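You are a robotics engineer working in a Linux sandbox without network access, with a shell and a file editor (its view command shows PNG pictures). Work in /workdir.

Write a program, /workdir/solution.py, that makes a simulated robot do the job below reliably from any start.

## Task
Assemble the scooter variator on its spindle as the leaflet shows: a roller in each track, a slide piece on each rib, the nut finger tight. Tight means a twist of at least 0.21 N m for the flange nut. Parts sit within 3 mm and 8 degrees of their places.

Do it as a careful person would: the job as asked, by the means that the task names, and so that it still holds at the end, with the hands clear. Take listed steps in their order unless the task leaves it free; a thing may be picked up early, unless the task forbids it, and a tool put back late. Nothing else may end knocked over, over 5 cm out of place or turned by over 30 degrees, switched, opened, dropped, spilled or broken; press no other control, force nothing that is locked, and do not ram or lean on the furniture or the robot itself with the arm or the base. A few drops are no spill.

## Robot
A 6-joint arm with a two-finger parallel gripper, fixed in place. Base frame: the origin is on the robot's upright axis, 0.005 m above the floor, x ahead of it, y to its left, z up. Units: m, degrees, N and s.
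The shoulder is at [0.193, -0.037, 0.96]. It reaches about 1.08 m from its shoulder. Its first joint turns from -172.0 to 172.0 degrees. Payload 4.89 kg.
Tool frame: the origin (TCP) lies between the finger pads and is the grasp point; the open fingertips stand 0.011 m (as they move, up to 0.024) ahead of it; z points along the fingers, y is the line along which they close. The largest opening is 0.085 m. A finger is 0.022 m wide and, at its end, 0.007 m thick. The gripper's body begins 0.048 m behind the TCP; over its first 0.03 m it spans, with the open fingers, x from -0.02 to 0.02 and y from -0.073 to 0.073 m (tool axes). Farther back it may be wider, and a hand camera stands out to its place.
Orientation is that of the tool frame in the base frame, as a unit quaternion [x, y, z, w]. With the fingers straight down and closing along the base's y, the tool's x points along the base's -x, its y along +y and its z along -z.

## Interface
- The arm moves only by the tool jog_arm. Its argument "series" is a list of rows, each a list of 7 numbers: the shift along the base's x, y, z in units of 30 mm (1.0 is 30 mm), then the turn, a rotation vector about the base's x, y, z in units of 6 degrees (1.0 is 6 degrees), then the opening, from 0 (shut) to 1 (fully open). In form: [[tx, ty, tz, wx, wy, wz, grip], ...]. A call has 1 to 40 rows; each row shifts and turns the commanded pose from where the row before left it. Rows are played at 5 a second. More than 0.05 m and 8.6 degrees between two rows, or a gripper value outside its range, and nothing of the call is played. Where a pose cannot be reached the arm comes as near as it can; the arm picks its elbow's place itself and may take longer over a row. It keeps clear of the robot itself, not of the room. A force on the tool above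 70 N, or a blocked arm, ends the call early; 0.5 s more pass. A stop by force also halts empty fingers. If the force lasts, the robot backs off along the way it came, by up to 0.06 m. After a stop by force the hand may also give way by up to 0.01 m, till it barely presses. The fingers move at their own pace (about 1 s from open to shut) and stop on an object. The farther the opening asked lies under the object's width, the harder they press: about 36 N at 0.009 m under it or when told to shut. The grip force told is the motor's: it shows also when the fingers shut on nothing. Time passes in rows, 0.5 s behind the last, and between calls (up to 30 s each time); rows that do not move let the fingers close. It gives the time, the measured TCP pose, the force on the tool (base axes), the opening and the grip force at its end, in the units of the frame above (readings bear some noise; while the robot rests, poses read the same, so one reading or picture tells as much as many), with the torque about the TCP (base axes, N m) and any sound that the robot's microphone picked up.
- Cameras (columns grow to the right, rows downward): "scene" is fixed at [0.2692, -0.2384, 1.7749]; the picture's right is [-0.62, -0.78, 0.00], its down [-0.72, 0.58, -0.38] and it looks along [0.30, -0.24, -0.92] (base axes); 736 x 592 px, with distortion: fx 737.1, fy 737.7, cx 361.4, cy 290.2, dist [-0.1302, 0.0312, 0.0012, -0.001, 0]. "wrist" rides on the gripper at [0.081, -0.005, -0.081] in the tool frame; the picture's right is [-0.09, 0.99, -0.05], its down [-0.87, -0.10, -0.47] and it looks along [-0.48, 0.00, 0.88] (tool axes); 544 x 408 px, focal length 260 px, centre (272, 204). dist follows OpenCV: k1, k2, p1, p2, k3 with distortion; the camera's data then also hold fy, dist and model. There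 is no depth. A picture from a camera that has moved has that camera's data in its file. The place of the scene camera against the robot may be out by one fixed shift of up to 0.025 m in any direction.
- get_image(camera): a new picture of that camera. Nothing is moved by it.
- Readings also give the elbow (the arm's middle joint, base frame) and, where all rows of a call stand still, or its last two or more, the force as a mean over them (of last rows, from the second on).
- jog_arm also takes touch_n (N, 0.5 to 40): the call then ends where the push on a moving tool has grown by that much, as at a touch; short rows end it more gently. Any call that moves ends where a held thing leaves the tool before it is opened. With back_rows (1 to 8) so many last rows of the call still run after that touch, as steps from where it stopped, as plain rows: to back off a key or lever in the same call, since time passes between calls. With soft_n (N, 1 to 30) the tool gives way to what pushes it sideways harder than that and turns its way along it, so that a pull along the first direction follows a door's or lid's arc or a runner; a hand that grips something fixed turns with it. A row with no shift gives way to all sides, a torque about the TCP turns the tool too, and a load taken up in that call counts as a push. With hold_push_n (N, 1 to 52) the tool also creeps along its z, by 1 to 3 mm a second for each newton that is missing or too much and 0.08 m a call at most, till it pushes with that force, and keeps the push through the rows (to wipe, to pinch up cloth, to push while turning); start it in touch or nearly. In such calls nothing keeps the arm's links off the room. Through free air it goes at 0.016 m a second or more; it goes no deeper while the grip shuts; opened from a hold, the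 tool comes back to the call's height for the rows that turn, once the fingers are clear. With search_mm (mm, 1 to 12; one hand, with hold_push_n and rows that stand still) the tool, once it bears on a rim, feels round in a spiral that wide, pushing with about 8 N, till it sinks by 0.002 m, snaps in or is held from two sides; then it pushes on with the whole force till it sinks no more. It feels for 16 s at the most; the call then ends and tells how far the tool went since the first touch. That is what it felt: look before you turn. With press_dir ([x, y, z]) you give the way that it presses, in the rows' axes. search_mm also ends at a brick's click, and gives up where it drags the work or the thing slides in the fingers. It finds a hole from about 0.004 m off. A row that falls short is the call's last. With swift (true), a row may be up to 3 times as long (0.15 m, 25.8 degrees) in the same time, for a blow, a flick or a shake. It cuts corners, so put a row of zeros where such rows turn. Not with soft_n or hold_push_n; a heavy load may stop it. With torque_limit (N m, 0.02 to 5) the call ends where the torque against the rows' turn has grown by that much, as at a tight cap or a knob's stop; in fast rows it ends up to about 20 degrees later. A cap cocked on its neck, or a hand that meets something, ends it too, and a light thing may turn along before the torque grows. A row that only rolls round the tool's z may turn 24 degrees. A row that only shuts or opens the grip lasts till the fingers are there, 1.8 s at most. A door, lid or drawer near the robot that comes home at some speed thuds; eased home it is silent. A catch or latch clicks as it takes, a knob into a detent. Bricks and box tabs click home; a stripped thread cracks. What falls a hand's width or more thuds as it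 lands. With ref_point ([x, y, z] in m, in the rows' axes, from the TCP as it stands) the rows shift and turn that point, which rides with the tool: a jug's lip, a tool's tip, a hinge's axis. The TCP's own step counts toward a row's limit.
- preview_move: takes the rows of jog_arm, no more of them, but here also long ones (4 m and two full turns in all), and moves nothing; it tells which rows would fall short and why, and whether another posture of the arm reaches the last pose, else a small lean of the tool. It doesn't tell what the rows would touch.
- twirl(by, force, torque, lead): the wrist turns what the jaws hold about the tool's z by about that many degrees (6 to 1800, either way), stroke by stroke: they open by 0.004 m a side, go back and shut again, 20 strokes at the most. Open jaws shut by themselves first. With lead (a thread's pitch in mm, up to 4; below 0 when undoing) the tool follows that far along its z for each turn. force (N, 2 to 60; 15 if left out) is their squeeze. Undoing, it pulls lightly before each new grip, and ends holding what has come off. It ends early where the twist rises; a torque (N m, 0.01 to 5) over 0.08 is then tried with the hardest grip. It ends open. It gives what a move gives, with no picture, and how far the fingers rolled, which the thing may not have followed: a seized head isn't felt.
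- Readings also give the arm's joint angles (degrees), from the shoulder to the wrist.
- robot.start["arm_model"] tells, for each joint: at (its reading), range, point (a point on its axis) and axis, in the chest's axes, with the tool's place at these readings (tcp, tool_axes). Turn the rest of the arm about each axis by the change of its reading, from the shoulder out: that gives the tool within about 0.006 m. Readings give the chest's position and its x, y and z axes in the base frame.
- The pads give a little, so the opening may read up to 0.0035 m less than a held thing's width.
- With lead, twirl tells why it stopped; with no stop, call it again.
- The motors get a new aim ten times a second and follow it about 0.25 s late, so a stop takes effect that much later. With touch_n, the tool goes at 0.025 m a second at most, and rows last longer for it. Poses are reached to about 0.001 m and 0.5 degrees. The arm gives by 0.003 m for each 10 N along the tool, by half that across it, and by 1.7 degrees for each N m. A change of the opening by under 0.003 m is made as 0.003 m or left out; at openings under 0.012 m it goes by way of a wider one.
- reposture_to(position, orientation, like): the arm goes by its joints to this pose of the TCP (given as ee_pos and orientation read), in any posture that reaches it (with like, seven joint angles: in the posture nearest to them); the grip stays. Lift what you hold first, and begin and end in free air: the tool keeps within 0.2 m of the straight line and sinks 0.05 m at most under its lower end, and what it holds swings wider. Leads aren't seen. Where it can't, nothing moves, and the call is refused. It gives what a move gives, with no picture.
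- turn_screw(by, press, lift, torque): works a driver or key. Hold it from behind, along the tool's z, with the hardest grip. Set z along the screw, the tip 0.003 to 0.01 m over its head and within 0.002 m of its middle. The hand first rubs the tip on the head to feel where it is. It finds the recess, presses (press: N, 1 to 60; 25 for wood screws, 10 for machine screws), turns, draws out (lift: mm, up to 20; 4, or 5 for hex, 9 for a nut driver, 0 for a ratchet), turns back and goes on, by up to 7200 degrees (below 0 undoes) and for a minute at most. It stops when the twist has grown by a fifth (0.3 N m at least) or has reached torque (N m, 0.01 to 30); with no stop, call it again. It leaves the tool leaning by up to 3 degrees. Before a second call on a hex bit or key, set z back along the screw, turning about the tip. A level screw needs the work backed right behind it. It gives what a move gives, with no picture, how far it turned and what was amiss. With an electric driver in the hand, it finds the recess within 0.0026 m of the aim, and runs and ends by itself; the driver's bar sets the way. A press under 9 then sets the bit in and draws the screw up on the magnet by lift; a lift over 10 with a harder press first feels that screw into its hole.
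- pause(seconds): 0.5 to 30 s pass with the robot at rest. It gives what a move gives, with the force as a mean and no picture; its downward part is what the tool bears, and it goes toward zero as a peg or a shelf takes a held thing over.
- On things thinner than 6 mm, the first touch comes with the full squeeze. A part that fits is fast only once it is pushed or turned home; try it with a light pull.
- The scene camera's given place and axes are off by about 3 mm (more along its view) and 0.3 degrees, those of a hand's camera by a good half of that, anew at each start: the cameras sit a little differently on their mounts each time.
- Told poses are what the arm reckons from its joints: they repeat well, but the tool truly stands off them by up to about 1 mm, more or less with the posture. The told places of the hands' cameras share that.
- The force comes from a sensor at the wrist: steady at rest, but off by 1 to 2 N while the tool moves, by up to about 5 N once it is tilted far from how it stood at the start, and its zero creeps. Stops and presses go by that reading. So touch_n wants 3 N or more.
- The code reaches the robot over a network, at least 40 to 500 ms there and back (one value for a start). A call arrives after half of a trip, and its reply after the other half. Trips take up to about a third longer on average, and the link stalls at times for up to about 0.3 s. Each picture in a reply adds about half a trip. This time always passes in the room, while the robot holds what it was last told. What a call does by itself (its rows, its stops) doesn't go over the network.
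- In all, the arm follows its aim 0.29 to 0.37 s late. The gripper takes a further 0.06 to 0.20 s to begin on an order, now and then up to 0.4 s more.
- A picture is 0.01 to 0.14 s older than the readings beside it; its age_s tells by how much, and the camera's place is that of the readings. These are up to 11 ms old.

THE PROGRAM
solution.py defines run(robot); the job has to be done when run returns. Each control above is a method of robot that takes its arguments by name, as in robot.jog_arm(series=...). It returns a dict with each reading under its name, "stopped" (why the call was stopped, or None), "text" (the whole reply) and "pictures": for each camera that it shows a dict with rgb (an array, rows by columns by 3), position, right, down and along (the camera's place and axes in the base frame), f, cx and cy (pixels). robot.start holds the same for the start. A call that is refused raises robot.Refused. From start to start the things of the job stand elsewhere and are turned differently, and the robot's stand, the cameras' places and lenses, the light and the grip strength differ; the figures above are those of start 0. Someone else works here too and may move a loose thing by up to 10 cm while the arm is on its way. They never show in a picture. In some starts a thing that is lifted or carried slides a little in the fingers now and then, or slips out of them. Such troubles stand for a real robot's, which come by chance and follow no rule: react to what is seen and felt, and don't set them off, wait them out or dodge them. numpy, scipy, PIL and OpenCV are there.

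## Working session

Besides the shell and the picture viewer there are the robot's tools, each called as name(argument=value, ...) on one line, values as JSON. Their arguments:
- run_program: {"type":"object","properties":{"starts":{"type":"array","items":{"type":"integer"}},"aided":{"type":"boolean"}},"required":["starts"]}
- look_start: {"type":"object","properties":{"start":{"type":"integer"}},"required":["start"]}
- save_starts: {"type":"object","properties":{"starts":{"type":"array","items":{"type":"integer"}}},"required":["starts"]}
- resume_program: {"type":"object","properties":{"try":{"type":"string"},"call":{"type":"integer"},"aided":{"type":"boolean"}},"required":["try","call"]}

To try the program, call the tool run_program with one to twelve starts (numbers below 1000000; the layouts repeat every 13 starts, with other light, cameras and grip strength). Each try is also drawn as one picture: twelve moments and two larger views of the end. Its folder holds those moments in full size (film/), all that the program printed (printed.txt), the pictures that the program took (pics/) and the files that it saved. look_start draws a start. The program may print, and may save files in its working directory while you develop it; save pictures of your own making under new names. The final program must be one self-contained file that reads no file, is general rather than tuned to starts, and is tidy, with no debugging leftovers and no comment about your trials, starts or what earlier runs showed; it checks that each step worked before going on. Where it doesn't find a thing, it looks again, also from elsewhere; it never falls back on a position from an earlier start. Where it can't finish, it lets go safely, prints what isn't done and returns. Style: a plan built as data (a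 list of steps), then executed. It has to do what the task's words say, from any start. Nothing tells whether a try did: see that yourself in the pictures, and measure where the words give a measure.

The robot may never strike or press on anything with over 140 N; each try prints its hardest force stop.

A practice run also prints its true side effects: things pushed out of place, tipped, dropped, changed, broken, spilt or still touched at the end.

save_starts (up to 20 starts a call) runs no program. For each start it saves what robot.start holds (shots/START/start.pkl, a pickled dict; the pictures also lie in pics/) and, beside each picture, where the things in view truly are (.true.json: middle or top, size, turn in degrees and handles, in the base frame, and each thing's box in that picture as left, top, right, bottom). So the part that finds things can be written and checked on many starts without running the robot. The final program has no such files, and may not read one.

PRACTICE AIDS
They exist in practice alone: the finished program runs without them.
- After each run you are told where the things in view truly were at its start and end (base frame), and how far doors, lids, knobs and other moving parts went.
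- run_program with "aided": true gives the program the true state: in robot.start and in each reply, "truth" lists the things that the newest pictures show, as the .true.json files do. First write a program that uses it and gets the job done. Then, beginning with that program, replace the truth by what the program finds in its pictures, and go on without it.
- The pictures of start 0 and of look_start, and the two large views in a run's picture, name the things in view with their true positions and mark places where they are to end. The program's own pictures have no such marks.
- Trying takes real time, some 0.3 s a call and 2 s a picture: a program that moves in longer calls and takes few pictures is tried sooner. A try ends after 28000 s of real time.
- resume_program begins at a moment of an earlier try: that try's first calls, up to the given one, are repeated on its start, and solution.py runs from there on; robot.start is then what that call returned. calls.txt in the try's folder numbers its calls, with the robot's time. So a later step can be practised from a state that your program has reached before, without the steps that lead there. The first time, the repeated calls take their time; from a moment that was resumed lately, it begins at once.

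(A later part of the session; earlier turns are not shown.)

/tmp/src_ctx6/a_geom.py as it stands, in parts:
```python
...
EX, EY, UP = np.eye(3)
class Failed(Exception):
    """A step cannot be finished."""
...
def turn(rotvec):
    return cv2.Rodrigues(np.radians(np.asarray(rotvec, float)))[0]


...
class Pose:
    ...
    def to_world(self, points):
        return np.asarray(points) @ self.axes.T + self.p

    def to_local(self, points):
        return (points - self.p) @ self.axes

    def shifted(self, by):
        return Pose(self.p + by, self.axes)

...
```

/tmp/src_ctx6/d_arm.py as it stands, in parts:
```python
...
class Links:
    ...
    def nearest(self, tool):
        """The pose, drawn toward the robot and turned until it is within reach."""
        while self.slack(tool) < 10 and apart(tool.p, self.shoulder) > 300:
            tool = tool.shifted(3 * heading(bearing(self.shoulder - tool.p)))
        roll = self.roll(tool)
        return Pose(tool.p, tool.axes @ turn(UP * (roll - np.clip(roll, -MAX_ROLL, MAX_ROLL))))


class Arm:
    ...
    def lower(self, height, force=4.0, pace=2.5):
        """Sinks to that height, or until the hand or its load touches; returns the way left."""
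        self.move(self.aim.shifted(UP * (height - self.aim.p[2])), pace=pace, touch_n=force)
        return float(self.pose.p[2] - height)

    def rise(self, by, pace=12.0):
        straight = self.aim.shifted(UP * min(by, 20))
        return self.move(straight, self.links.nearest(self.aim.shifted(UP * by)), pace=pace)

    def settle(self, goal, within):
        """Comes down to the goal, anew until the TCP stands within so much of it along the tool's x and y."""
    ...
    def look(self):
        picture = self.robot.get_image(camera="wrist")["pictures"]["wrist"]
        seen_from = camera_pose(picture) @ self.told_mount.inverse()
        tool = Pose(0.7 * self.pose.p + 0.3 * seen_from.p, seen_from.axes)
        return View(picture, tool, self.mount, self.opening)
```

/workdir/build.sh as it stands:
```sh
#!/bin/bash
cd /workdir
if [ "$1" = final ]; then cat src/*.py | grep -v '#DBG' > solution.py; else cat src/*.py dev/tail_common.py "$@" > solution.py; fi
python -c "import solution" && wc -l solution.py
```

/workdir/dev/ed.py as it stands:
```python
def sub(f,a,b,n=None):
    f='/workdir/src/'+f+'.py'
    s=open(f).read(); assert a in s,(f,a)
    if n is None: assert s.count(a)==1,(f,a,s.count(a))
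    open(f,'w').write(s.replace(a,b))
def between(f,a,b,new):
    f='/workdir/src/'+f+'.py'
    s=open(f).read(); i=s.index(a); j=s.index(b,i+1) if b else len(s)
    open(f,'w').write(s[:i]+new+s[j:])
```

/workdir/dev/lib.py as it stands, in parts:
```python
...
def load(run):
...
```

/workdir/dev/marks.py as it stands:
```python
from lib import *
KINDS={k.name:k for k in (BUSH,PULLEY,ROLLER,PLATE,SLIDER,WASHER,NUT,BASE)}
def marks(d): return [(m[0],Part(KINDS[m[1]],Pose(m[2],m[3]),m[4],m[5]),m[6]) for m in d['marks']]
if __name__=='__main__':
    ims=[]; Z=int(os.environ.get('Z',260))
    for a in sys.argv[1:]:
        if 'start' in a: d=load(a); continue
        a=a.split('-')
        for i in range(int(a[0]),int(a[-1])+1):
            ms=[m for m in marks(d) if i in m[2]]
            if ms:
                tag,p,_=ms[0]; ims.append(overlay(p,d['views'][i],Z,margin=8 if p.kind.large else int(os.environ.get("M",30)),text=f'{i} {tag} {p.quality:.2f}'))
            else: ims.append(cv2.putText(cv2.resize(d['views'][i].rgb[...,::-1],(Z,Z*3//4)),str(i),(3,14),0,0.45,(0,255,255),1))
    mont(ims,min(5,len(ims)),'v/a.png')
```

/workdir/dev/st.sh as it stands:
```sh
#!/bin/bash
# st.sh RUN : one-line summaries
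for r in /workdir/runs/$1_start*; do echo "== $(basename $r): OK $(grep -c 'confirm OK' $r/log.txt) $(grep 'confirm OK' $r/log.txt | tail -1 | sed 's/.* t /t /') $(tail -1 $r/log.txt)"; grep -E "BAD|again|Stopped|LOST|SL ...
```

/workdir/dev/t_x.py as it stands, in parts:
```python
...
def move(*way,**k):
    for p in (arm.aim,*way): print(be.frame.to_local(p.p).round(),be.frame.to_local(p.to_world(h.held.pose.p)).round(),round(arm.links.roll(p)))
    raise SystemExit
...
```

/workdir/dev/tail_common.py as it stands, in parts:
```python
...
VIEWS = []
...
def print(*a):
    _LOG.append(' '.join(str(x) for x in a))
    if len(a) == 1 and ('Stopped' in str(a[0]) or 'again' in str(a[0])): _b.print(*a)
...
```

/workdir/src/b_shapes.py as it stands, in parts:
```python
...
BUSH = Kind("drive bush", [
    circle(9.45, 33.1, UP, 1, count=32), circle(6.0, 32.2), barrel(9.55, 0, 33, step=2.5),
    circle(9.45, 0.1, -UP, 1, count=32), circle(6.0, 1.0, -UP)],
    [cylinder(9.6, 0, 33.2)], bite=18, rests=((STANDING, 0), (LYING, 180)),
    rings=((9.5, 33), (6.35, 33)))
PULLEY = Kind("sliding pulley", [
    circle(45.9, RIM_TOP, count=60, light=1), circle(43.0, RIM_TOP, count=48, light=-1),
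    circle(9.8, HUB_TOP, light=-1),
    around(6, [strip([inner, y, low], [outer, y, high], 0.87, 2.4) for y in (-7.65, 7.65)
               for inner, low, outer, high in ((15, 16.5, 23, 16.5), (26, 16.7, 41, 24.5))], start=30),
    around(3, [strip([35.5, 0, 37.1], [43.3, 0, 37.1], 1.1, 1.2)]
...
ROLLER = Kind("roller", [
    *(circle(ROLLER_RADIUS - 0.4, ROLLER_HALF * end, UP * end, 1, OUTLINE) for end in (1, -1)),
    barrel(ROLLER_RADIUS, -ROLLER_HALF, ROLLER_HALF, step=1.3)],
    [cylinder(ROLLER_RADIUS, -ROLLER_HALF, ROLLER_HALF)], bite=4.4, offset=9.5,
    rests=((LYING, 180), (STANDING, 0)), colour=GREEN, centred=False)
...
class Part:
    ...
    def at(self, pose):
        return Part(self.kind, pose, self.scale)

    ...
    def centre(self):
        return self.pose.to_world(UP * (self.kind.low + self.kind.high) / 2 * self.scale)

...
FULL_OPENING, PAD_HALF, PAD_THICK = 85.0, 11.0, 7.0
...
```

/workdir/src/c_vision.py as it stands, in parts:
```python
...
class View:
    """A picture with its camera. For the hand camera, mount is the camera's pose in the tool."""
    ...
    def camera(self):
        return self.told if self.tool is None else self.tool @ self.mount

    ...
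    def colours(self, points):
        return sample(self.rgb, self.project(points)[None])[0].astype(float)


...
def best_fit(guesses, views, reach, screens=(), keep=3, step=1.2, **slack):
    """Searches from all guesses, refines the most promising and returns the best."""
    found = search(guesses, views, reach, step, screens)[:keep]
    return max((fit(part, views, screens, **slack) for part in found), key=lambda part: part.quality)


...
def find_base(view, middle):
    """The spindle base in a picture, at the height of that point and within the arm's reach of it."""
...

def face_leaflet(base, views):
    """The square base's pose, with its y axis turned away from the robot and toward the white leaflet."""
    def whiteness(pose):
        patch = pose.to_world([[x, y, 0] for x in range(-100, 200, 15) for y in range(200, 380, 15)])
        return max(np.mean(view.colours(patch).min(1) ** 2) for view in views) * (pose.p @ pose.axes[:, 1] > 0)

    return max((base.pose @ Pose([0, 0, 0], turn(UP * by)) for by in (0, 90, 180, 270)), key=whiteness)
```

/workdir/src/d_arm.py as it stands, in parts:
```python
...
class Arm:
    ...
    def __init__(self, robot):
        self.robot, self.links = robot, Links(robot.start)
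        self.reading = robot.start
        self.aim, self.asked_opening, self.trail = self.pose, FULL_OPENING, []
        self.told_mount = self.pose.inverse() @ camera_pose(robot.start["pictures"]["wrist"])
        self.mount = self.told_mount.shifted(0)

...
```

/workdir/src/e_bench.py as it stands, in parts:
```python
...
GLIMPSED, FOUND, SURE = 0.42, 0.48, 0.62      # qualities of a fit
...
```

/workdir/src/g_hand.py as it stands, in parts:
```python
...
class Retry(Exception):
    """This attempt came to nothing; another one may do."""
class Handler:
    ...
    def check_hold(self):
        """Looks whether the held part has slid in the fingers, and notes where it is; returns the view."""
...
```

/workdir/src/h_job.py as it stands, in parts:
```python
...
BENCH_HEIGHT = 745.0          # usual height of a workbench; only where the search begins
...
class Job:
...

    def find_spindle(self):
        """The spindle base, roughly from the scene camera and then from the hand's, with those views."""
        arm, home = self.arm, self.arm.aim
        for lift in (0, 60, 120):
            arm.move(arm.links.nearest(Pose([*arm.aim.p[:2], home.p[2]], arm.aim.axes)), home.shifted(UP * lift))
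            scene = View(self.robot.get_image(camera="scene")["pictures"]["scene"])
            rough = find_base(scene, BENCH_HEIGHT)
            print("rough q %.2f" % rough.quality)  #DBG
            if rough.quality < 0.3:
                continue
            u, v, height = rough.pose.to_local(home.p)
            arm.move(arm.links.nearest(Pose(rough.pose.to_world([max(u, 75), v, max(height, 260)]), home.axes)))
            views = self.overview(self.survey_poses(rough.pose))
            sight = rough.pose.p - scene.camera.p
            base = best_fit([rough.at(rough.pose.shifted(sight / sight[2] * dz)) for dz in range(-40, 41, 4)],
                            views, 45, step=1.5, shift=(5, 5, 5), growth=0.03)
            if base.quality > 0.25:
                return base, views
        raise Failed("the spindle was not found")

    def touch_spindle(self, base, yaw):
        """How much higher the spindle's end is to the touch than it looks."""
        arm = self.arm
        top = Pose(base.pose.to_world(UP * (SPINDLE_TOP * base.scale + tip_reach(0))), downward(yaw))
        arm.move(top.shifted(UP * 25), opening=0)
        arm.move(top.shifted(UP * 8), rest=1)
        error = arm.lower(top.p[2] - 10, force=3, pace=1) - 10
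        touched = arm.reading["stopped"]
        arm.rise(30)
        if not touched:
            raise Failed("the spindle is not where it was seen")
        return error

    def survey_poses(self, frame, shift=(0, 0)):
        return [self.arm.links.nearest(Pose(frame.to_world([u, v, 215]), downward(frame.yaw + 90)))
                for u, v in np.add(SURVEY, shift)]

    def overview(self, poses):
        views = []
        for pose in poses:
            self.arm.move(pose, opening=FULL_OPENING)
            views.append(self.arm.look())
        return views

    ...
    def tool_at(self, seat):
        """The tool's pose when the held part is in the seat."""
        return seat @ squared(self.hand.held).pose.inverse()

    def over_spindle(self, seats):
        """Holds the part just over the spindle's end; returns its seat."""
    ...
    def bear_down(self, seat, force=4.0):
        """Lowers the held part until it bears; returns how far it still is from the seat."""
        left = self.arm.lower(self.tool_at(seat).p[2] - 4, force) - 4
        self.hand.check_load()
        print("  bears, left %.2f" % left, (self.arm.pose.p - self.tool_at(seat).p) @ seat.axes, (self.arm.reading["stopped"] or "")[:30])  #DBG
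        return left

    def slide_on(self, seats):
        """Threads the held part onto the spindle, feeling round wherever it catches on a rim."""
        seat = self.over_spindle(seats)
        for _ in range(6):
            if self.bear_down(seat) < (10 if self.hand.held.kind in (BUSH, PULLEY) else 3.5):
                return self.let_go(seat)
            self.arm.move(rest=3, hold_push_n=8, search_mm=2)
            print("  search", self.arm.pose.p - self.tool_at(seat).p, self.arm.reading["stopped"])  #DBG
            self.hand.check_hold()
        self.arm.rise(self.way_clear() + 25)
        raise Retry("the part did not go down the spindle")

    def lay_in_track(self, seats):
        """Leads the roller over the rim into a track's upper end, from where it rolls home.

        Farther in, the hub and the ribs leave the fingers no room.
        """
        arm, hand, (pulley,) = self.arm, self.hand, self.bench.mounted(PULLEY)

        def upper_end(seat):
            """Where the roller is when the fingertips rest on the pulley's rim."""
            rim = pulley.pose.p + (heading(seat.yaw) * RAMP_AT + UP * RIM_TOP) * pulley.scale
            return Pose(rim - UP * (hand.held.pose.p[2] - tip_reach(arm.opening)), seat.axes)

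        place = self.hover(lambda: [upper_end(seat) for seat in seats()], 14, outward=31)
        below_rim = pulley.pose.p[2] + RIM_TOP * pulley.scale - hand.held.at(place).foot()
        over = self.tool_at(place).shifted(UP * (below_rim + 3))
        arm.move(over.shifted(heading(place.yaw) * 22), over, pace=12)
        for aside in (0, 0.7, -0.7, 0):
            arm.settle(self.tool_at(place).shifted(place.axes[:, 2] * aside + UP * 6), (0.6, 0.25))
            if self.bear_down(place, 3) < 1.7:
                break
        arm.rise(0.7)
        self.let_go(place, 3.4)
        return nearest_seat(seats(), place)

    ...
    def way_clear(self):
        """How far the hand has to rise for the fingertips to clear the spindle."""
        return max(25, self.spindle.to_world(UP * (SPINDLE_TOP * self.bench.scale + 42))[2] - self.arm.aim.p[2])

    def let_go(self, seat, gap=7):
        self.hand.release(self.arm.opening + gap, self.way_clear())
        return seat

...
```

```bash
cd /workdir/dev && python - <<'E'
from ed import *
sub('c_vision','def face_leaflet(base, views):','def face_leaflet(base, view):')
sub('c_vision','max(np.mean(view.colours(patch).min(1) ** 2) for view in views) * (','np.mean(view.colours(patch).min(1) ** 2) * (')
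between('h_job','    def find_spindle(self','    def touch_spindle','''    def find_spindle(self):
        """The spindle base and an overview of the bench. The arm may hide it, so it swings aside between looks."""
        arm, home, shoulder = self.arm, self.arm.home, self.arm.links.shoulder
        drawn_in = (home.p - shoulder) * [0.9, 0.9, 1] + UP * 50
        aside = [Pose(shoulder + turn(UP * by) @ drawn_in, turn(-UP * by) @ home.axes) for by in (9, -9, 18, -18)]
        for pose in [home] + aside:
            arm.move(arm.links.nearest(Pose([*arm.aim.p[:2], pose.p[2]], arm.aim.axes)), pose, opening=FULL_OPENING)
            scene = View(self.robot.get_image(camera="scene")["pictures"]["scene"])
            rough, eye = max(((find_base(view, np.r_[shoulder[:2], BENCH_HEIGHT]), view.camera.p)
                              for view in (scene, arm.look())), key=lambda pair: pair[0].quality)
            print("rough q %.2f" % rough.quality); VIEWS.clear()  #DBG
            if rough.quality < FOUND:
                continue
            rough.pose = face_leaflet(rough, scene)
            u, v, height = rough.pose.to_local(pose.p)
            arm.move(arm.links.nearest(Pose(rough.pose.to_world([max(u, 75), v, max(height, 260)]), pose.axes)))
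            views = self.overview(self.survey_poses(rough.pose)[:4])
            sight = rough.pose.p - eye
            base = best_fit([rough.at(rough.pose.shifted(sight / sight[2] * dz)) for dz in range(-40, 41, 4)],
                            views, 45, step=1.5, shift=(5, 5, 5), growth=0.03)
            if base.quality > 0.25:
                return base, views + self.overview(self.survey_poses(base.pose)[4:])
        raise Failed("the spindle was not found")

''')
sub('d_arm','''        self.aim, self.asked_opening, self.trail = self.pose, FULL_OPENING, []
''','''        self.home = self.aim = self.pose
        self.asked_opening, self.trail = FULL_OPENING, []
''')
E
cd ..; grep -h "^base" runs/025*/log.txt | cut -c1-75; grep -v "^     " runs/025_start45/log.txt | grep -B5 -A8 "did not close" | cut -c1-150;  grep -v "^     " runs/025_start46/log.txt | grep -A12 "pick sliding" | cut -c1-150; for s in 42 47; do grep -B2 -A3 "not where" runs/025_start$s/log.txt | cut -c1-150; done
```

```text
base [ 692.94 -440.85  734.41] scale 1.0100 q 0.79 dz 1.45 spindle top [0.0
base [744.99 183.99 746.55] scale 0.9740 q 0.82 dz -4.62 spindle top [ 0.2 
base [809.23  43.74 732.06] scale 1.0335 q 0.84 dz 2.02 spindle top [0.2  0
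base [782.04 135.33 743.49] scale 1.0353 q 0.85 dz 0.31 spindle top [ 0.03 
base [887.95 202.99 732.59] scale 1.0049 q 0.86 dz -2.84 spindle top [ 0.06
base [852.61 227.29 745.96] scale 1.0104 q 0.85 dz 2.84 spindle top [ 0.12 
base [812.48 190.73 733.35] scale 1.0220 q 0.85 dz 2.13 spindle top [ 0.12 
base [152.25 643.5  735.25] scale 0.9865 q 0.85 dz 1.87 spindle top [-0.11 
base [ 610.78 -407.91  748.79] scale 1.0258 q 0.88 dz 3.75 spindle top [ 0.
  bears, left 1.65 [-0.37  1.65  0.08] stopped in row 4: the force on
  confirm OK roller [42, 43] q 0.78 [1.5  0.45 0.3 ] lean 4.6 r 21.1 z 56.5 t 321.7
inspect roller [44, 45] q 0.89 moved [ 0.03 -0.05 -0.55] foot 0.4 lean 0.2 tilt 90
pick roller final True lean [ 0. -0.  0.] roll -59 open 20.5 tips 11.2
  width 0.0 for 12.5, left -0.4
roller 4 into a track: the fingers did not close on the part as planned; trying again
stock [('roller', np.float64(0.59)), ('roller', np.float64(0.58))] 9 of 9
inspect roller [52, 53, 54, 55] q 0.83 moved [ 0.29 -0.63 -0.39] foot -0.3 lean 0.2 tilt 90
pick roller final True lean [0. 0. 0.] roll 4 open 20.5 tips 10.6
  left 0.3 width 12.4 view 56 q 0.69 before [-9.14  0.18 27.58] after [-9.47 -0.   27.58] dyaw -0.9
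  in hand 57 [-0.74  0.    1.12] [ 0.   -0.63  0.13] q 0.57 0.65 px 0.3 open 12.4 
  bears, left 1.15 [-0.03  1.15  0.18] stopped in row 4: the force on
  confirm OK roller [58, 59] q 0.82 [ 0.23 -0.72  0.27] lean 2.5 r 21.2 z 56.6 t 410.7
inspect roller [60, 61] q 0.88 moved [ 0.88 -0.05  0.56] foot 0.1 lean 2.2 tilt 92
pick sliding pulley final True lean [0. 0. 0.] roll 3 open 35.0 tips 20.4
  left 0.5 width 27.2 view 18 q 0.83 before [ 0.17  0.45 24.16] after [ 0.02 -0.09 24.16] dyaw -0.0
  in hand 19 [-0.   -0.02  0.01] [-0.    0.07  0.06] q 0.77 0.77 px 0.1 open 27.2 
  over [ 0.2  -0.25 62.29] roll -14 lean [-0.43 -0.13  0.  ]
  bears, left 22.99 [ 0.48 -0.64 22.99] stopped in row 18: the force o
   NOTE the tool went since the first touch [0.0005, 0.0002, -0.0012] 137.0
  search [ 1.1   0.25 21.59] None
  in hand 20 [ 0.28 -0.01 -0.33] [ 0.01  4.71 -0.56] q 0.38 0.78 px 2.3 open 27.2 SLID
  bears, left 21.98 [ 1.52 -2.19 21.98] stopped in row 3: the force on
   NOTE the tool went since the first touch [0.0021, 0.0012, 0.0] 155.9
  search [ 4.85  0.86 21.98] None
  in hand 21 [ 0.04 -0.04 -0.43] [ 0.   -1.61 -0.51] q 0.58 0.79 px 1.2 open 27.2 
  bears, left 21.78 [ 3.8  -2.88 21.78] stopped in row 3: the force on
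inspect slide piece [78, 79, 80] q 0.53 moved [-0.29  0.17  0.34] foot 0.4 lean 0.5 tilt 1
  slot [ 0.44 -0.11 -0.11 -0.  ] [78, 79, 80]
slide piece 2 onto a rib: the slide piece is not where it was seen; trying again
      plate [ 0.54 -0.17] 1.2 q 0.74
     pulley [ 0.09 -0.29] 1.0 q 0.67
stock [] 4 of 4
  confirm OK  piece [90, 91] q 0.82 [0.87 0.73 0.49] lean 2.5 r 37.3 z 75.7 t 705.5
inspect slide piece [92, 93, 94, 95] q 0.13 moved [-4.62 14.25 -6.15] foot -2.6 lean 1.1 tilt 89
slide piece 3 onto a rib: the slide piece is not where it was seen; trying again
      plate [ 0.11 -0.28] -3.3 q 0.74
     pulley [0.67 0.28] -2.8 q 0.68
stock [] 3 of 3
```

```bash
cd /workdir/dev && python - <<'E'
from ed import *
between('h_job','''        seat = self.over_spindle(seats)
        for _ in range(6):''','    def lay_in_track','''        arm, seat = self.arm, self.over_spindle(seats)
        enough = 10 if self.hand.held.kind in (BUSH, PULLEY) else 3.5
        for _ in range(6):
            if self.bear_down(seat) > enough:
                arm.move(rest=3, hold_push_n=8, search_mm=3)
                print("  search", self.arm.pose.p - self.tool_at(seat).p, self.arm.reading["stopped"])  #DBG
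            left = arm.pose.p[2] - self.tool_at(seat).p[2]
            if left <= enough:
                return self.let_go(seat)
            arm.rise(4)
            self.hand.check_hold()
            arm.settle(self.tool_at(seat).shifted(UP * (left + 3)), 0.3)
        arm.rise(self.way_clear() + 25)
        raise Retry("the part did not go down the spindle")

''')
sub('h_job','''        arm.move(top.shifted(UP * 8), rest=1)
        error = arm.lower(top.p[2] - 10, force=3, pace=1) - 10''','''        arm.move(top.shifted(UP * 13), rest=1)
        error = arm.lower(top.p[2] - 15, force=3, pace=1) - 15''')
E
cat > t_x.py <<'E'
from marks import *
d=load('025_start45'); f=d['base'].pose
for tag,p,idx in marks(d):
    if tag=='inspect' and p.kind is ROLLER: print(idx,p.centre().round())
E
python t_x.py; cd ..; M=75 Z=280 python dev/marks.py 025_start45 45 025_start42 80 025_start48 $(grep "confirm OK ge nut" runs/025_start48/log.txt | sed 's/.*nut \[\([0-9]*\), \([0-9]*\).*/\1 \2/') 025_start42 $(grep "confirm OK washer" runs/025_start42/log.txt | sed 's/.*washer \[\([0-9]*\), .*/\1/')
```

```text
[22, 23] [748. 210. 754.]
[32, 33] [703. 241. 754.]
[38, 39] [664.  11. 754.]
[44, 45] [672. 124. 754.]
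[52, 53, 54, 55] [762. 183. 753.]
[60, 61] [685. -67. 754.]
[70, 71, 72, 73] [989. -17. 753.]
```

View /workdir/v/a.png

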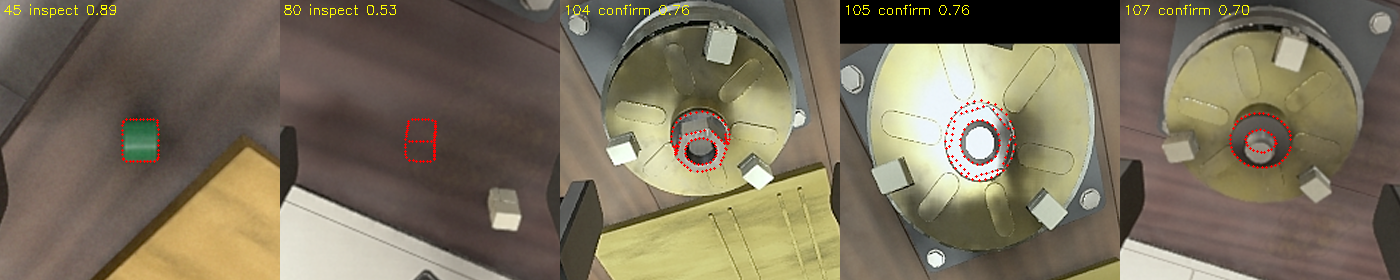

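```bash
cd /workdir && ./build.sh
```

```text
2133 solution.py
```

run_program(starts=[43,1024,1028,49,50,51,52,54,57,60])

```text
start 43: the program ran to its end; ended at 1475 s after 807 calls; force stops 0; side effects: none; picture: runs/028_start43/film.png
truly, at the start (base frame, m): steel drive bush middle [0.62, 0.098, 0.758], turned 99.0 degrees; sliding pulley middle [0.633, 0.399, 0.761], turned -140.0 degrees; green roller middle [0.725, 0.079, 0.759], turned 56.0 degrees; green roller middle [0.77, 0.165, 0.759], turned 6.0 degrees; green roller middle [0.925, 0.156, 0.749], turned -106.0 degrees; green roller middle [0.855, -0.004, 0.747], turned 150.0 degrees; green roller middle [0.619, 0.181, 0.749], turned -61.0 degrees; green roller middle [0.833, 0.33, 0.755], turned -138.0 degrees; gold ramp plate middle [0.88, 0.399, 0.748], turned -92.0 degrees; white slide piece middle [0.685, 0.208, 0.749], turned -70.0 degrees; white slide piece middle [0.853, 0.27, 0.755], turned -30.0 degrees; white slide piece middle [0.696, 0.244, 0.749], turned 109.0 degrees; black thrust washer middle [0.751, 0.038, 0.754], turned -99.0 degrees; flange nut middle [0.686, 0.305, 0.747], turned -3.0 degrees
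truly, at the end (base frame, m): sliding pulley middle [0.796, 0.269, 0.801], turned 145.0 degrees; green roller middle [0.778, 0.282, 0.801], turned 149.0 degrees; green roller middle [0.817, 0.279, 0.801], turned 26.0 degrees; green roller middle [0.799, 0.291, 0.8], turned 85.0 degrees; gold ramp plate middle [0.796, 0.27, 0.822], turned -95.0 degrees; white slide piece middle [0.759, 0.244, 0.752], turned -85.0 degrees; white slide piece middle [0.812, 0.235, 0.82], turned -65.0 degrees; white slide piece middle [0.758, 0.272, 0.82], turned 176.0 degrees; black thrust washer middle [0.751, 0.038, 0.754], turned -99.0 degrees; flange nut middle [0.686, 0.305, 0.747], turned -3.0 degrees; scooter variator leaflet middle [1.064, 0.206, 0.864], turned -94.0 degrees
roller 4 into a track: the part slipped out of the fingers; trying again
slide piece 3 onto a rib: the slide piece is not where it was seen; trying again
slide piece 3 onto a rib: the slide piece is not where it was seen; trying again
slide piece 3 onto a rib: the slide piece is not where it was seen; trying again
slide piece 3 onto a rib: the slide piece is not where it was seen; trying again
slide piece 3 onto a rib: the slide piece is not where it was seen; trying again
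slide piece 3 onto a rib: the slide piece is not where it was seen; trying again
slide piece 3 onto a rib: the slide piece is not where it was seen; trying again
slide piece 3 onto a rib: the slide piece is not where it was seen; trying again
slide piece 3 onto a rib: the slide piece is not where it was seen; trying again
slide piece 3 onto a rib: the slide piece is not where it was seen; trying again
slide piece 3 onto a rib: the slide piece is not where it was seen; trying again
slide piece 3 onto a rib: the slide piece is not where it was seen; trying again
Stopped: 12 attempts came to nothing

start 1024: the program ran to its end; ended at 1107 s after 591 calls; force stops 0; side effects: none; picture: runs/028_start1024/film.png
truly, at the start (base frame, m): steel drive bush middle [0.771, 0.212, 0.758], turned 152.0 degrees; sliding pulley middle [0.664, 0.215, 0.76], turned -13.0 degrees; green roller middle [0.903, 0.204, 0.749], turned -160.0 degrees; green roller middle [0.695, -0.17, 0.749], turned 114.0 degrees; green roller middle [0.791, -0.081, 0.759], turned -30.0 degrees; green roller middle [0.923, 0.167, 0.749], turned -144.0 degrees; green roller middle [0.756, 0.124, 0.755], turned 96.0 degrees; green roller middle [0.718, 0.123, 0.749], turned -152.0 degrees; gold ramp plate middle [0.821, 0.28, 0.748], turned -76.0 degrees; white slide piece middle [0.805, 0.249, 0.752], turned 86.0 degrees; white slide piece middle [0.937, -0.181, 0.75], turned 135.0 degrees; white slide piece middle [0.632, 0.114, 0.75], turned -145.0 degrees; black thrust washer middle [0.862, -0.028, 0.755], turned -111.0 degrees; flange nut middle [0.916, 0.098, 0.748], turned 25.0 degrees
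truly, at the end (base frame, m): sliding pulley middle [0.808, 0.109, 0.798], turned -70.0 degrees; green roller middle [0.822, 0.126, 0.798], turned -130.0 degrees; green roller middle [0.793, 0.092, 0.798], turned 50.0 degrees; green roller middle [0.786, 0.112, 0.798], turned -10.0 degrees; green roller middle [0.8, 0.129, 0.798], turned -70.0 degrees; gold ramp plate middle [0.808, 0.109, 0.818], turned -71.0 degrees; white slide piece middle [0.814, 0.144, 0.816], turned 80.0 degrees; white slide piece middle [0.835, 0.086, 0.816], turned -40.0 degrees; white slide piece middle [0.774, 0.097, 0.816], turned -160.0 degrees; black thrust washer middle [0.807, 0.11, 0.826], turned -41.0 degrees; flange nut middle [0.808, 0.109, 0.834], turned -94.0 degrees; scooter variator leaflet middle [1.071, 0.148, 0.879], turned -71.0 degrees

start 1028: the program ran to its end; ended at 888 s after 446 calls; force stops 0; side effects: none; picture: runs/028_start1028/film.png
truly, at the start (base frame, m): steel drive bush middle [0.787, -0.077, 0.764], turned 10.0 degrees; sliding pulley middle [0.686, 0.299, 0.766], turned 136.0 degrees; green roller middle [0.869, 0.125, 0.755], turned 58.0 degrees; green roller middle [0.666, 0.2, 0.755], turned 177.0 degrees; green roller middle [0.697, -0.173, 0.755], turned 112.0 degrees; green roller middle [0.568, 0.05, 0.755], turned -171.0 degrees; green roller middle [0.758, -0.112, 0.755], turned -134.0 degrees; green roller middle [0.843, 0.051, 0.755], turned 169.0 degrees; gold ramp plate middle [0.835, 0.359, 0.754], turned 45.0 degrees; white slide piece middle [0.653, -0.061, 0.765], turned -161.0 degrees; white slide piece middle [0.545, -0.018, 0.755], turned 156.0 degrees; white slide piece middle [0.599, 0.316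, 0.755], turned 56.0 degrees; black thrust washer middle [0.695, -0.036, 0.762], turned -109.0 degrees; flange nut middle [0.643, 0.421, 0.753], turned 150.0 degrees
truly, at the end (base frame, m): sliding pulley middle [0.746, 0.184, 0.803], turned 141.0 degrees; gold ramp plate middle [0.745, 0.184, 0.824], turned 22.0 degrees; white slide piece middle [0.759, 0.151, 0.821], turned -69.0 degrees; white slide piece middle [0.768, 0.212, 0.821], turned 50.0 degrees; white slide piece middle [0.711, 0.189, 0.821], turned 172.0 degrees; black thrust washer middle [0.746, 0.184, 0.831], turned -101.0 degrees; flange nut middle [0.746, 0.184, 0.839], turned -108.0 degrees; scooter variator leaflet middle [0.992, 0.084, 0.878], turned -99.0 degrees
roller 4 into a track: the fingers did not close on the part as planned; trying again

start 49: the program ran to its end; ended at 1278 s after 662 calls; force stops 0; side effects: none; picture: runs/028_start49/film.png
truly, at the start (base frame, m): steel drive bush middle [0.771, 0.212, 0.758], turned 152.0 degrees; sliding pulley middle [0.664, 0.215, 0.76], turned -13.0 degrees; green roller middle [0.903, 0.204, 0.749], turned -160.0 degrees; green roller middle [0.695, -0.17, 0.749], turned 114.0 degrees; green roller middle [0.791, -0.081, 0.759], turned -30.0 degrees; green roller middle [0.923, 0.167, 0.749], turned -144.0 degrees; green roller middle [0.756, 0.124, 0.755], turned 96.0 degrees; green roller middle [0.718, 0.123, 0.749], turned -152.0 degrees; gold ramp plate middle [0.821, 0.28, 0.748], turned -76.0 degrees; white slide piece middle [0.805, 0.249, 0.752], turned 86.0 degrees; white slide piece middle [0.937, -0.181, 0.75], turned 135.0 degrees; white slide piece middle [0.631, 0.114, 0.75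], turned -145.0 degrees; black thrust washer middle [0.862, -0.028, 0.755], turned -111.0 degrees; flange nut middle [0.916, 0.099, 0.748], turned 25.0 degrees
truly, at the end (base frame, m): sliding pulley middle [0.807, 0.109, 0.798], turned -81.0 degrees; gold ramp plate middle [0.807, 0.109, 0.818], turned -81.0 degrees; white slide piece middle [0.82, 0.142, 0.816], turned 69.0 degrees; white slide piece middle [0.83, 0.082, 0.816], turned -51.0 degrees; white slide piece middle [0.772, 0.104, 0.816], turned -171.0 degrees; black thrust washer middle [0.807, 0.11, 0.826], turned -42.0 degrees; flange nut middle [0.807, 0.11, 0.834], turned -93.0 degrees; scooter variator leaflet middle [1.071, 0.149, 0.879], turned -71.0 degrees
drive bush onto the spindle: the part slipped out of the fingers; trying again
roller 3 into a track: the part slipped out of the fingers; trying again

start 50: the program ran to its end; ended at 1146 s after 558 calls; force stops 0; side effects: none; picture: runs/028_start50/film.png
truly, at the start (base frame, m): steel drive bush middle [0.749, 0.264, 0.76], turned -64.0 degrees; sliding pulley middle [0.825, 0.216, 0.762], turned -106.0 degrees; green roller middle [0.934, -0.104, 0.751], turned -168.0 degrees; green roller middle [0.887, 0.018, 0.756], turned -122.0 degrees; green roller middle [0.907, 0.126, 0.756], turned -110.0 degrees; green roller middle [0.658, -0.206, 0.751], turned 179.0 degrees; green roller middle [0.914, -0.175, 0.751], turned 4.0 degrees; green roller middle [0.723, 0.031, 0.751], turned 107.0 degrees; gold ramp plate middle [0.986, 0.217, 0.75], turned -103.0 degrees; white slide piece middle [0.692, -0.197, 0.751], turned 6.0 degrees; white slide piece middle [0.755, 0.13, 0.751], turned 129.0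 degrees; white slide piece middle [0.846, -0.051, 0.761], turned -142.0 degrees; black thrust washer middle [0.778, -0.129, 0.756], turned -120.0 degrees; flange nut middle [0.739, 0.09, 0.749], turned 112.0 degrees
truly, at the end (base frame, m): sliding pulley middle [0.862, 0.073, 0.8], turned -104.0 degrees; gold ramp plate middle [0.863, 0.072, 0.821], turned -103.0 degrees; white slide piece middle [0.888, 0.099, 0.819], turned 46.0 degrees; white slide piece middle [0.827, 0.081, 0.819], turned 166.0 degrees; white slide piece middle [0.873, 0.038, 0.819], turned -74.0 degrees; black thrust washer middle [0.862, 0.072, 0.829], turned -105.0 degrees; flange nut middle [0.863, 0.072, 0.837], turned -176.0 degrees; scooter variator leaflet middle [1.088, -0.1, 0.88], turned -95.0 degrees
roller 2 into a track: the roller is not where it was seen; trying again

start 51: the program ran to its end; ended at 913 s after 453 calls; force stops 0; side effects: none; picture: runs/028_start51/film.png
truly, at the start (base frame, m): steel drive bush middle [0.762, -0.033, 0.766], turned -61.0 degrees; sliding pulley middle [0.705, 0.481, 0.768], turned 100.0 degrees; green roller middle [0.909, 0.014, 0.756], turned -167.0 degrees; green roller middle [0.636, 0.026, 0.756], turned 21.0 degrees; green roller middle [0.877, 0.226, 0.756], turned 108.0 degrees; green roller middle [0.883, 0.544, 0.756], turned 49.0 degrees; green roller middle [0.857, 0.266, 0.767], turned 119.0 degrees; green roller middle [0.804, 0.271, 0.762], turned -89.0 degrees; gold ramp plate middle [0.809, 0.434, 0.755], turned -103.0 degrees; white slide piece middle [0.83, 0.221, 0.767], turned 60.0 degrees; white slide piece middle [0.628, 0.356, 0.757], turned 115.0 degrees; white slide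 piece middle [0.629, 0.112, 0.757], turned -73.0 degrees; black thrust washer middle [0.829, 0.179, 0.763], turned -62.0 degrees; flange nut middle [0.709, 0.296, 0.755], turned -163.0 degrees
truly, at the end (base frame, m): sliding pulley middle [0.805, 0.323, 0.807], turned 30.0 degrees; gold ramp plate middle [0.806, 0.323, 0.829], turned -90.0 degrees; white slide piece middle [0.824, 0.356, 0.826], turned 60.0 degrees; white slide piece middle [0.768, 0.323, 0.826], turned -180.0 degrees; white slide piece middle [0.824, 0.291, 0.826], turned -60.0 degrees; black thrust washer middle [0.805, 0.323, 0.837], turned -47.0 degrees; flange nut middle [0.805, 0.323, 0.845], turned -123.0 degrees; scooter variator leaflet middle [1.076, 0.281, 0.877], turned -105.0 degrees

start 52: the program ran to its end; ended at 1086 s after 595 calls; force stops 0; side effects: none; picture: runs/028_start52/film.png
truly, at the start (base frame, m): steel drive bush middle [0.586, -0.378, 0.752], turned -45.0 degrees; sliding pulley middle [0.801, -0.302, 0.754], turned -142.0 degrees; green roller middle [0.571, -0.734, 0.743], turned 92.0 degrees; green roller middle [0.58, -0.429, 0.743], turned 90.0 degrees; green roller middle [0.639, -0.581, 0.743], turned -100.0 degrees; green roller middle [0.735, -0.324, 0.743], turned 19.0 degrees; green roller middle [0.464, -0.704, 0.743], turned 125.0 degrees; green roller middle [0.693, -0.295, 0.743], turned -176.0 degrees; gold ramp plate middle [0.845, -0.398, 0.742], turned -64.0 degrees; white slide piece middle [0.737, -0.534, 0.743], turned 177.0 degrees; white slide piece middle [0.662, -0.313, 0.743], turned 65.0 degrees; white slide piece middle [0.648, -0.28, 0.743], turned -17.0 degrees; black thrust washer middle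 [0.513, -0.529, 0.748], turned -158.0 degrees; flange nut middle [0.519, -0.37, 0.741], turned -50.0 degrees
truly, at the end (base frame, m): steel drive bush middle [0.693, -0.441, 0.79], turned -46.0 degrees; sliding pulley middle [0.693, -0.441, 0.793], turned -145.0 degrees; green roller middle [0.712, -0.45, 0.794], turned -114.0 degrees; green roller middle [0.673, -0.432, 0.793], turned -25.0 degrees; green roller middle [0.695, -0.462, 0.793], turned -85.0 degrees; green roller middle [0.712, -0.429, 0.793], turned 35.0 degrees; green roller middle [0.675, -0.454, 0.793], turned 36.0 degrees; green roller middle [0.691, -0.419, 0.793], turned -85.0 degrees; gold ramp plate middle [0.845, -0.398, 0.742], turned -64.0 degrees; white slide piece middle [0.737, -0.534, 0.743], turned 177.0 degrees; white slide piece middle [0.662, -0.313, 0.743], turned 65.0 degrees; white slide piece middle [0.648, -0.28, 0.743], turned -17.0 degrees; black thrust washer middle [0.513, -0.529, 0.748], turned -158.0 degrees; flange nut middle [0.519, -0.37, 0.741], turned -50.0 degrees; scooter variator leaflet middle [0.844, -0.647, 0.875], turned -142.0 degrees
sliding pulley over the bush: the fingers did not close on the part as planned; trying again
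roller 6 into a track: the part does not sit in its seat; trying again
roller 6 into a track: the roller lies where the fingers cannot take it; trying again
roller 6 into a track: the roller lies where the fingers cannot take it; trying again
roller 6 into a track: the roller lies where the fingers cannot take it; trying again
roller 6 into a track: the roller lies where the fingers cannot take it; trying again
roller 6 into a track: the roller lies where the fingers cannot take it; trying again
roller 6 into a track: the roller lies where the fingers cannot take it; trying again
roller 6 into a track: the roller lies where the fingers cannot take it; trying again
roller 6 into a track: the roller lies where the fingers cannot take it; trying again
roller 6 into a track: the roller lies where the fingers cannot take it; trying again
roller 6 into a track: the roller lies where the fingers cannot take it; trying again
roller 6 into a track: the roller lies where the fingers cannot take it; trying again
Stopped: 12 attempts came to nothing

start 54: the program ran to its end; ended at 879 s after 462 calls; force stops 0; side effects: none; picture: runs/028_start54/film.png
truly, at the start (base frame, m): steel drive bush middle [0.663, 0.124, 0.75], turned 86.0 degrees; sliding pulley middle [0.778, 0.23, 0.752], turned -98.0 degrees; green roller middle [0.625, -0.231, 0.741], turned -143.0 degrees; green roller middle [0.642, 0.048, 0.741], turned -15.0 degrees; green roller middle [0.68, -0.232, 0.741], turned 162.0 degrees; green roller middle [0.866, 0.177, 0.743], turned -32.0 degrees; green roller middle [0.771, -0.173, 0.751], turned -173.0 degrees; green roller middle [0.922, 0.081, 0.741], turned 170.0 degrees; gold ramp plate middle [0.899, 0.18, 0.74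], turned -93.0 degrees; white slide piece middle [0.953, 0.17, 0.741], turned -68.0 degrees; white slide piece middle [0.775, 0.096, 0.747], turned -124.0 degrees; white slide piece middle [0.779, -0.095, 0.751], turned -69.0 degrees; black thrust washer middle [0.728, -0.157, 0.747], turned -93.0 degrees; flange nut middle [0.7, 0.259, 0.739], turned 42.0 degrees
truly, at the end (base frame, m): sliding pulley middle [0.809, 0.044, 0.792], turned -99.0 degrees; green roller middle [0.792, 0.057, 0.792], turned -39.0 degrees; green roller middle [0.787, 0.035, 0.792], turned -159.0 degrees; green roller middle [0.812, 0.065, 0.792], turned -99.0 degrees; green roller middle [0.829, 0.052, 0.792], turned -159.0 degrees; gold ramp plate middle [0.81, 0.044, 0.813], turned -100.0 degrees; white slide piece middle [0.833, 0.073, 0.811], turned 52.0 degrees; white slide piece middle [0.772, 0.05, 0.811], turned 170.0 degrees; white slide piece middle [0.823, 0.008, 0.811], turned -69.0 degrees; black thrust washer middle [0.81, 0.044, 0.822], turned -79.0 degrees; flange nut middle [0.81, 0.044, 0.83], turned 62.0 degrees; scooter variator leaflet middle [1.037, -0.067, 0.864], turned -107.0 degrees

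start 57: the program ran to its end; ended at 1018 s after 494 calls; force stops 0; side effects: none; picture: runs/028_start57/film.png
truly, at the start (base frame, m): steel drive bush middle [0.72, 0.281, 0.751], turned -45.0 degrees; sliding pulley middle [0.784, 0.385, 0.753], turned -64.0 degrees; green roller middle [0.848, 0.114, 0.742], turned 0.0 degrees; green roller middle [0.804, 0.148, 0.742], turned 11.0 degrees; green roller middle [0.945, -0.092, 0.742], turned 176.0 degrees; green roller middle [0.942, 0.216, 0.747], turned 133.0 degrees; green roller middle [0.976, -0.026, 0.742], turned 4.0 degrees; green roller middle [0.825, 0.027, 0.752], turned 23.0 degrees; gold ramp plate middle [0.959, 0.374, 0.741], turned -95.0 degrees; white slide piece middle [0.794, 0.196, 0.742], turned 25.0 degrees; white slide piece middle [0.716, 0.192, 0.742], turned -86.0 degrees; white slide piece middle [0.811, 0.07, 0.752], turned 38.0 degrees; black thrust washer middle [0.875, 0.041, 0.747], turned -117.0 degrees; flange nut middle [0.855, 0.3, 0.74], turned 28.0 degrees
truly, at the end (base frame, m): sliding pulley middle [0.887, 0.202, 0.792], turned -97.0 degrees; green roller middle [0.87, 0.216, 0.792], turned -37.0 degrees; gold ramp plate middle [0.887, 0.202, 0.813], turned -98.0 degrees; white slide piece middle [0.901, 0.168, 0.81], turned -68.0 degrees; white slide piece middle [0.851, 0.207, 0.81], turned 173.0 degrees; white slide piece middle [0.909, 0.231, 0.81], turned 53.0 degrees; black thrust washer middle [0.887, 0.202, 0.821], turned -102.0 degrees; flange nut middle [0.888, 0.202, 0.828], turned -159.0 degrees; scooter variator leaflet middle [1.153, 0.121, 0.862], turned -87.0 degrees

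start 60: the program ran to its end; ended at 1127 s after 609 calls; force stops 0; side effects: none; picture: runs/028_start60/film.png
truly, at the start (base frame, m): steel drive bush middle [0.315, 0.598, 0.752], turned -74.0 degrees; sliding pulley middle [0.123, 0.493, 0.754], turned 177.0 degrees; green roller middle [0.212, 0.553, 0.743], turned -59.0 degrees; green roller middle [0.128, 0.768, 0.743], turned 38.0 degrees; green roller middle [0.247, 0.579, 0.743], turned -94.0 degrees; green roller middle [0.406, 0.875, 0.743], turned 148.0 degrees; green roller middle [0.329, 0.794, 0.753], turned -76.0 degrees; green roller middle [0.259, 0.627, 0.743], turned 5.0 degrees; gold ramp plate middle [-0.007, 0.565, 0.742], turned 37.0 degrees; white slide piece middle [0.129, 0.594, 0.749], turned -21.0 degrees; white slide piece middle [0.072, 0.708, 0.743], turned 178.0 degrees; white slide piece middle [0.31, 0.919, 0.743], turned -80.0 degrees; black thrust washer middle [0.268, 0.732, 0.749], turned 40.0 degrees; flange nut middle [0.452, 0.829, 0.742], turned 164.0 degrees
truly, at the end (base frame, m): sliding pulley middle [0.152, 0.643, 0.792], turned 170.0 degrees; gold ramp plate middle [0.152, 0.643, 0.812], turned 50.0 degrees; white slide piece middle [0.119, 0.631, 0.81], turned -160.0 degrees; scooter variator leaflet middle [-0.013, 0.854, 0.862], turned 63.0 degrees
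ramp plate over the ribs: the ramp plate is not where it was seen; trying again
```

```bash
cd /workdir && N=0 dev/st.sh 028; echo; grep -v "^     " runs/028_start52/log.txt | grep -B14 -A6 "does not sit" | cut -c1-150; echo;  grep -v "^     " runs/028_start43/log.txt | grep -m1 -B12 -A12 "not where" | cut -c1-150
```

```text
== 028_start1024: OK 14 t 1103.6 real 782 s, cpu 64 s
== 028_start1028: OK 14 t 884.9 real 680 s, cpu 61 s
== 028_start43: OK 11 t 897.4 real 1322 s, cpu 449 s
== 028_start49: OK 14 t 1274.0 real 950 s, cpu 85 s
== 028_start50: OK 14 t 1142.4 real 849 s, cpu 64 s
== 028_start51: OK 14 t 909.9 real 700 s, cpu 58 s
== 028_start52: OK 7 t 378.1 real 937 s, cpu 294 s
== 028_start54: OK 14 t 875.2 real 671 s, cpu 58 s
== 028_start57: OK 14 t 1014.4 real 739 s, cpu 61 s
== 028_start60: OK 14 t 1123.9 real 813 s, cpu 74 s

  bears, left 1.58 [-0.32  1.58  0.04] stopped in row 4: the force on
  confirm OK roller [58, 59] q 0.69 [-0.7   1.    0.15] lean 0.4 r 21.7 z 56.7 t 378.1
inspect roller [60, 61] q 0.84 moved [-0.87  0.03 -0.37] foot -0.3 lean 7.6 tilt 82
  not level 0.72
pick roller final True lean [ 1. -8.  0.] roll -18 open 20.5 tips 8.9
  left -0.6 width 12.8 view 62 q 0.76 before [-9.25  0.18 26.87] after [-9.61  0.   26.87] dyaw 1.4
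  in hand 63 [ 0.01 -0.    0.1 ] [ 0.   -0.02 -0.7 ] q 0.78 0.81 px 0.2 open 12.8 
  bears, left 2.98 [ 0.09  2.98 -0.22] stopped in row 3: the force on
  bears, left 2.88 [-0.03  2.88  1.03] stopped in row 4: the force on
  bears, left 2.78 [-0.51  2.78 -0.61] stopped in row 4: the force on
  bears, left 3.18 [0.19 3.18 0.28] stopped in row 4: the force on
  confirm BAD roller [64, 65] q 0.70 [-0.33  0.33  2.22] lean 48.8 r 21.5 z 58.8 t 432.3
  confirm BAD roller [66, 67] q 0.76 [-0.8   0.54  2.64] lean 52.2 r 21.0 z 59.2 t 437.8
  confirm BAD roller [68, 69] q 0.74 [-0.82  0.43  2.82] lean 52.7 r 21.0 z 59.3 t 443.2
roller 6 into a track: the part does not sit in its seat; trying again
stock [('roller', np.float64(0.52))] 7 of 7
  confirm BAD roller [76, 77] q 0.71 [-1.51  0.23  2.71] lean 51.2 r 20.9 z 59.2 t 486.1
  confirm BAD roller [78, 79] q 0.69 [-0.99  0.03  1.16] lean 49.4 r 21.5 z 57.7 t 491.6
  confirm BAD roller [80, 81] q 0.79 [-1.51  0.13  3.  ] lean 54.3 r 20.9 z 59.5 t 499.4
inspect roller [82, 83] q 0.76 moved [-0.33 -1.05 -1.65] foot 50.2 lean 36.8 tilt 143
roller 6 into a track: the roller lies where the fingers cannot take it; trying again

  search seat again  piece [118, 119] q 0.47 [ -1.37 -36.72  73.99] tilt 9
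inspect slide piece [120, 121] q 0.83 moved [-0.69  0.11  0.19] foot 0.2 lean 2.3 tilt 2
  slot [ 0.53 -0.07 -0.11 -0.  ] [120, 121]
pick slide piece final True lean [-0.  0.  0.] roll -79 open 18.1 tips 10.6
  left -0.3 width 10.0 view 122 q 0.50 before [-0.04 -0.63 25.62] after [ 0.    0.   25.62] dyaw -0.0
  in hand 123 [ 0.1   0.   -0.16] [0.   1.39 0.06] q 0.55 0.61 px 0.2 open 10.0 
  notch off [ 1.56 -0.79]
  bears, left 6.76 [-1.52 -0.13  6.76] stopped in row 5: the force on
  bears, left 1.36 [ 1.14 -0.71  1.36] stopped in row 5: the force on
  confirm OK  piece [124, 125] q 0.79 [-1.48 -0.19  0.66] lean 3.4 r 36.6 z 75.4 t 897.4
  search seat again  piece [126, 127] q 0.39 [-32.27  19.66  78.8 ] tilt 1
inspect slide piece [128, 129] q 0.41 moved [4.35 8.72 0.03] foot -0.1 lean 0.4 tilt 90
slide piece 3 onto a rib: the slide piece is not where it was seen; trying again
stock [('slide ', np.float64(0.43))] 3 of 3
  search seat again  piece [136, 137] q 0.36 [-32.53  19.65  79.1 ] tilt 1
inspect slide piece [138, 139] q 0.43 moved [12.03  2.53 -2.64] foot -0.4 lean 2.1 tilt 90
  slot [-0.08 -0.   -0.1  -0.2 ] [138, 139]
  slot [-0.08 -0.09 -0.19 -0.2 ] [138, 139, 140]
  slot [-0.08 -0.09 -0.18 -0.19] [138, 139, 140, 141]
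slide piece 3 onto a rib: the slide piece is not where it was seen; trying again
stock [('slide ', np.float64(0.48))] 3 of 3
inspect slide piece [148, 149] q 0.28 moved [-4.71  2.85  2.22] foot 5.3 lean 7.1 tilt 7
slide piece 3 onto a rib: the slide piece is not where it was seen; trying again
stock [('slide ', np.float64(0.39))] 3 of 3
  search seat again  piece [156, 157] q 0.36 [-32.45  19.65  80.15] tilt 2
```

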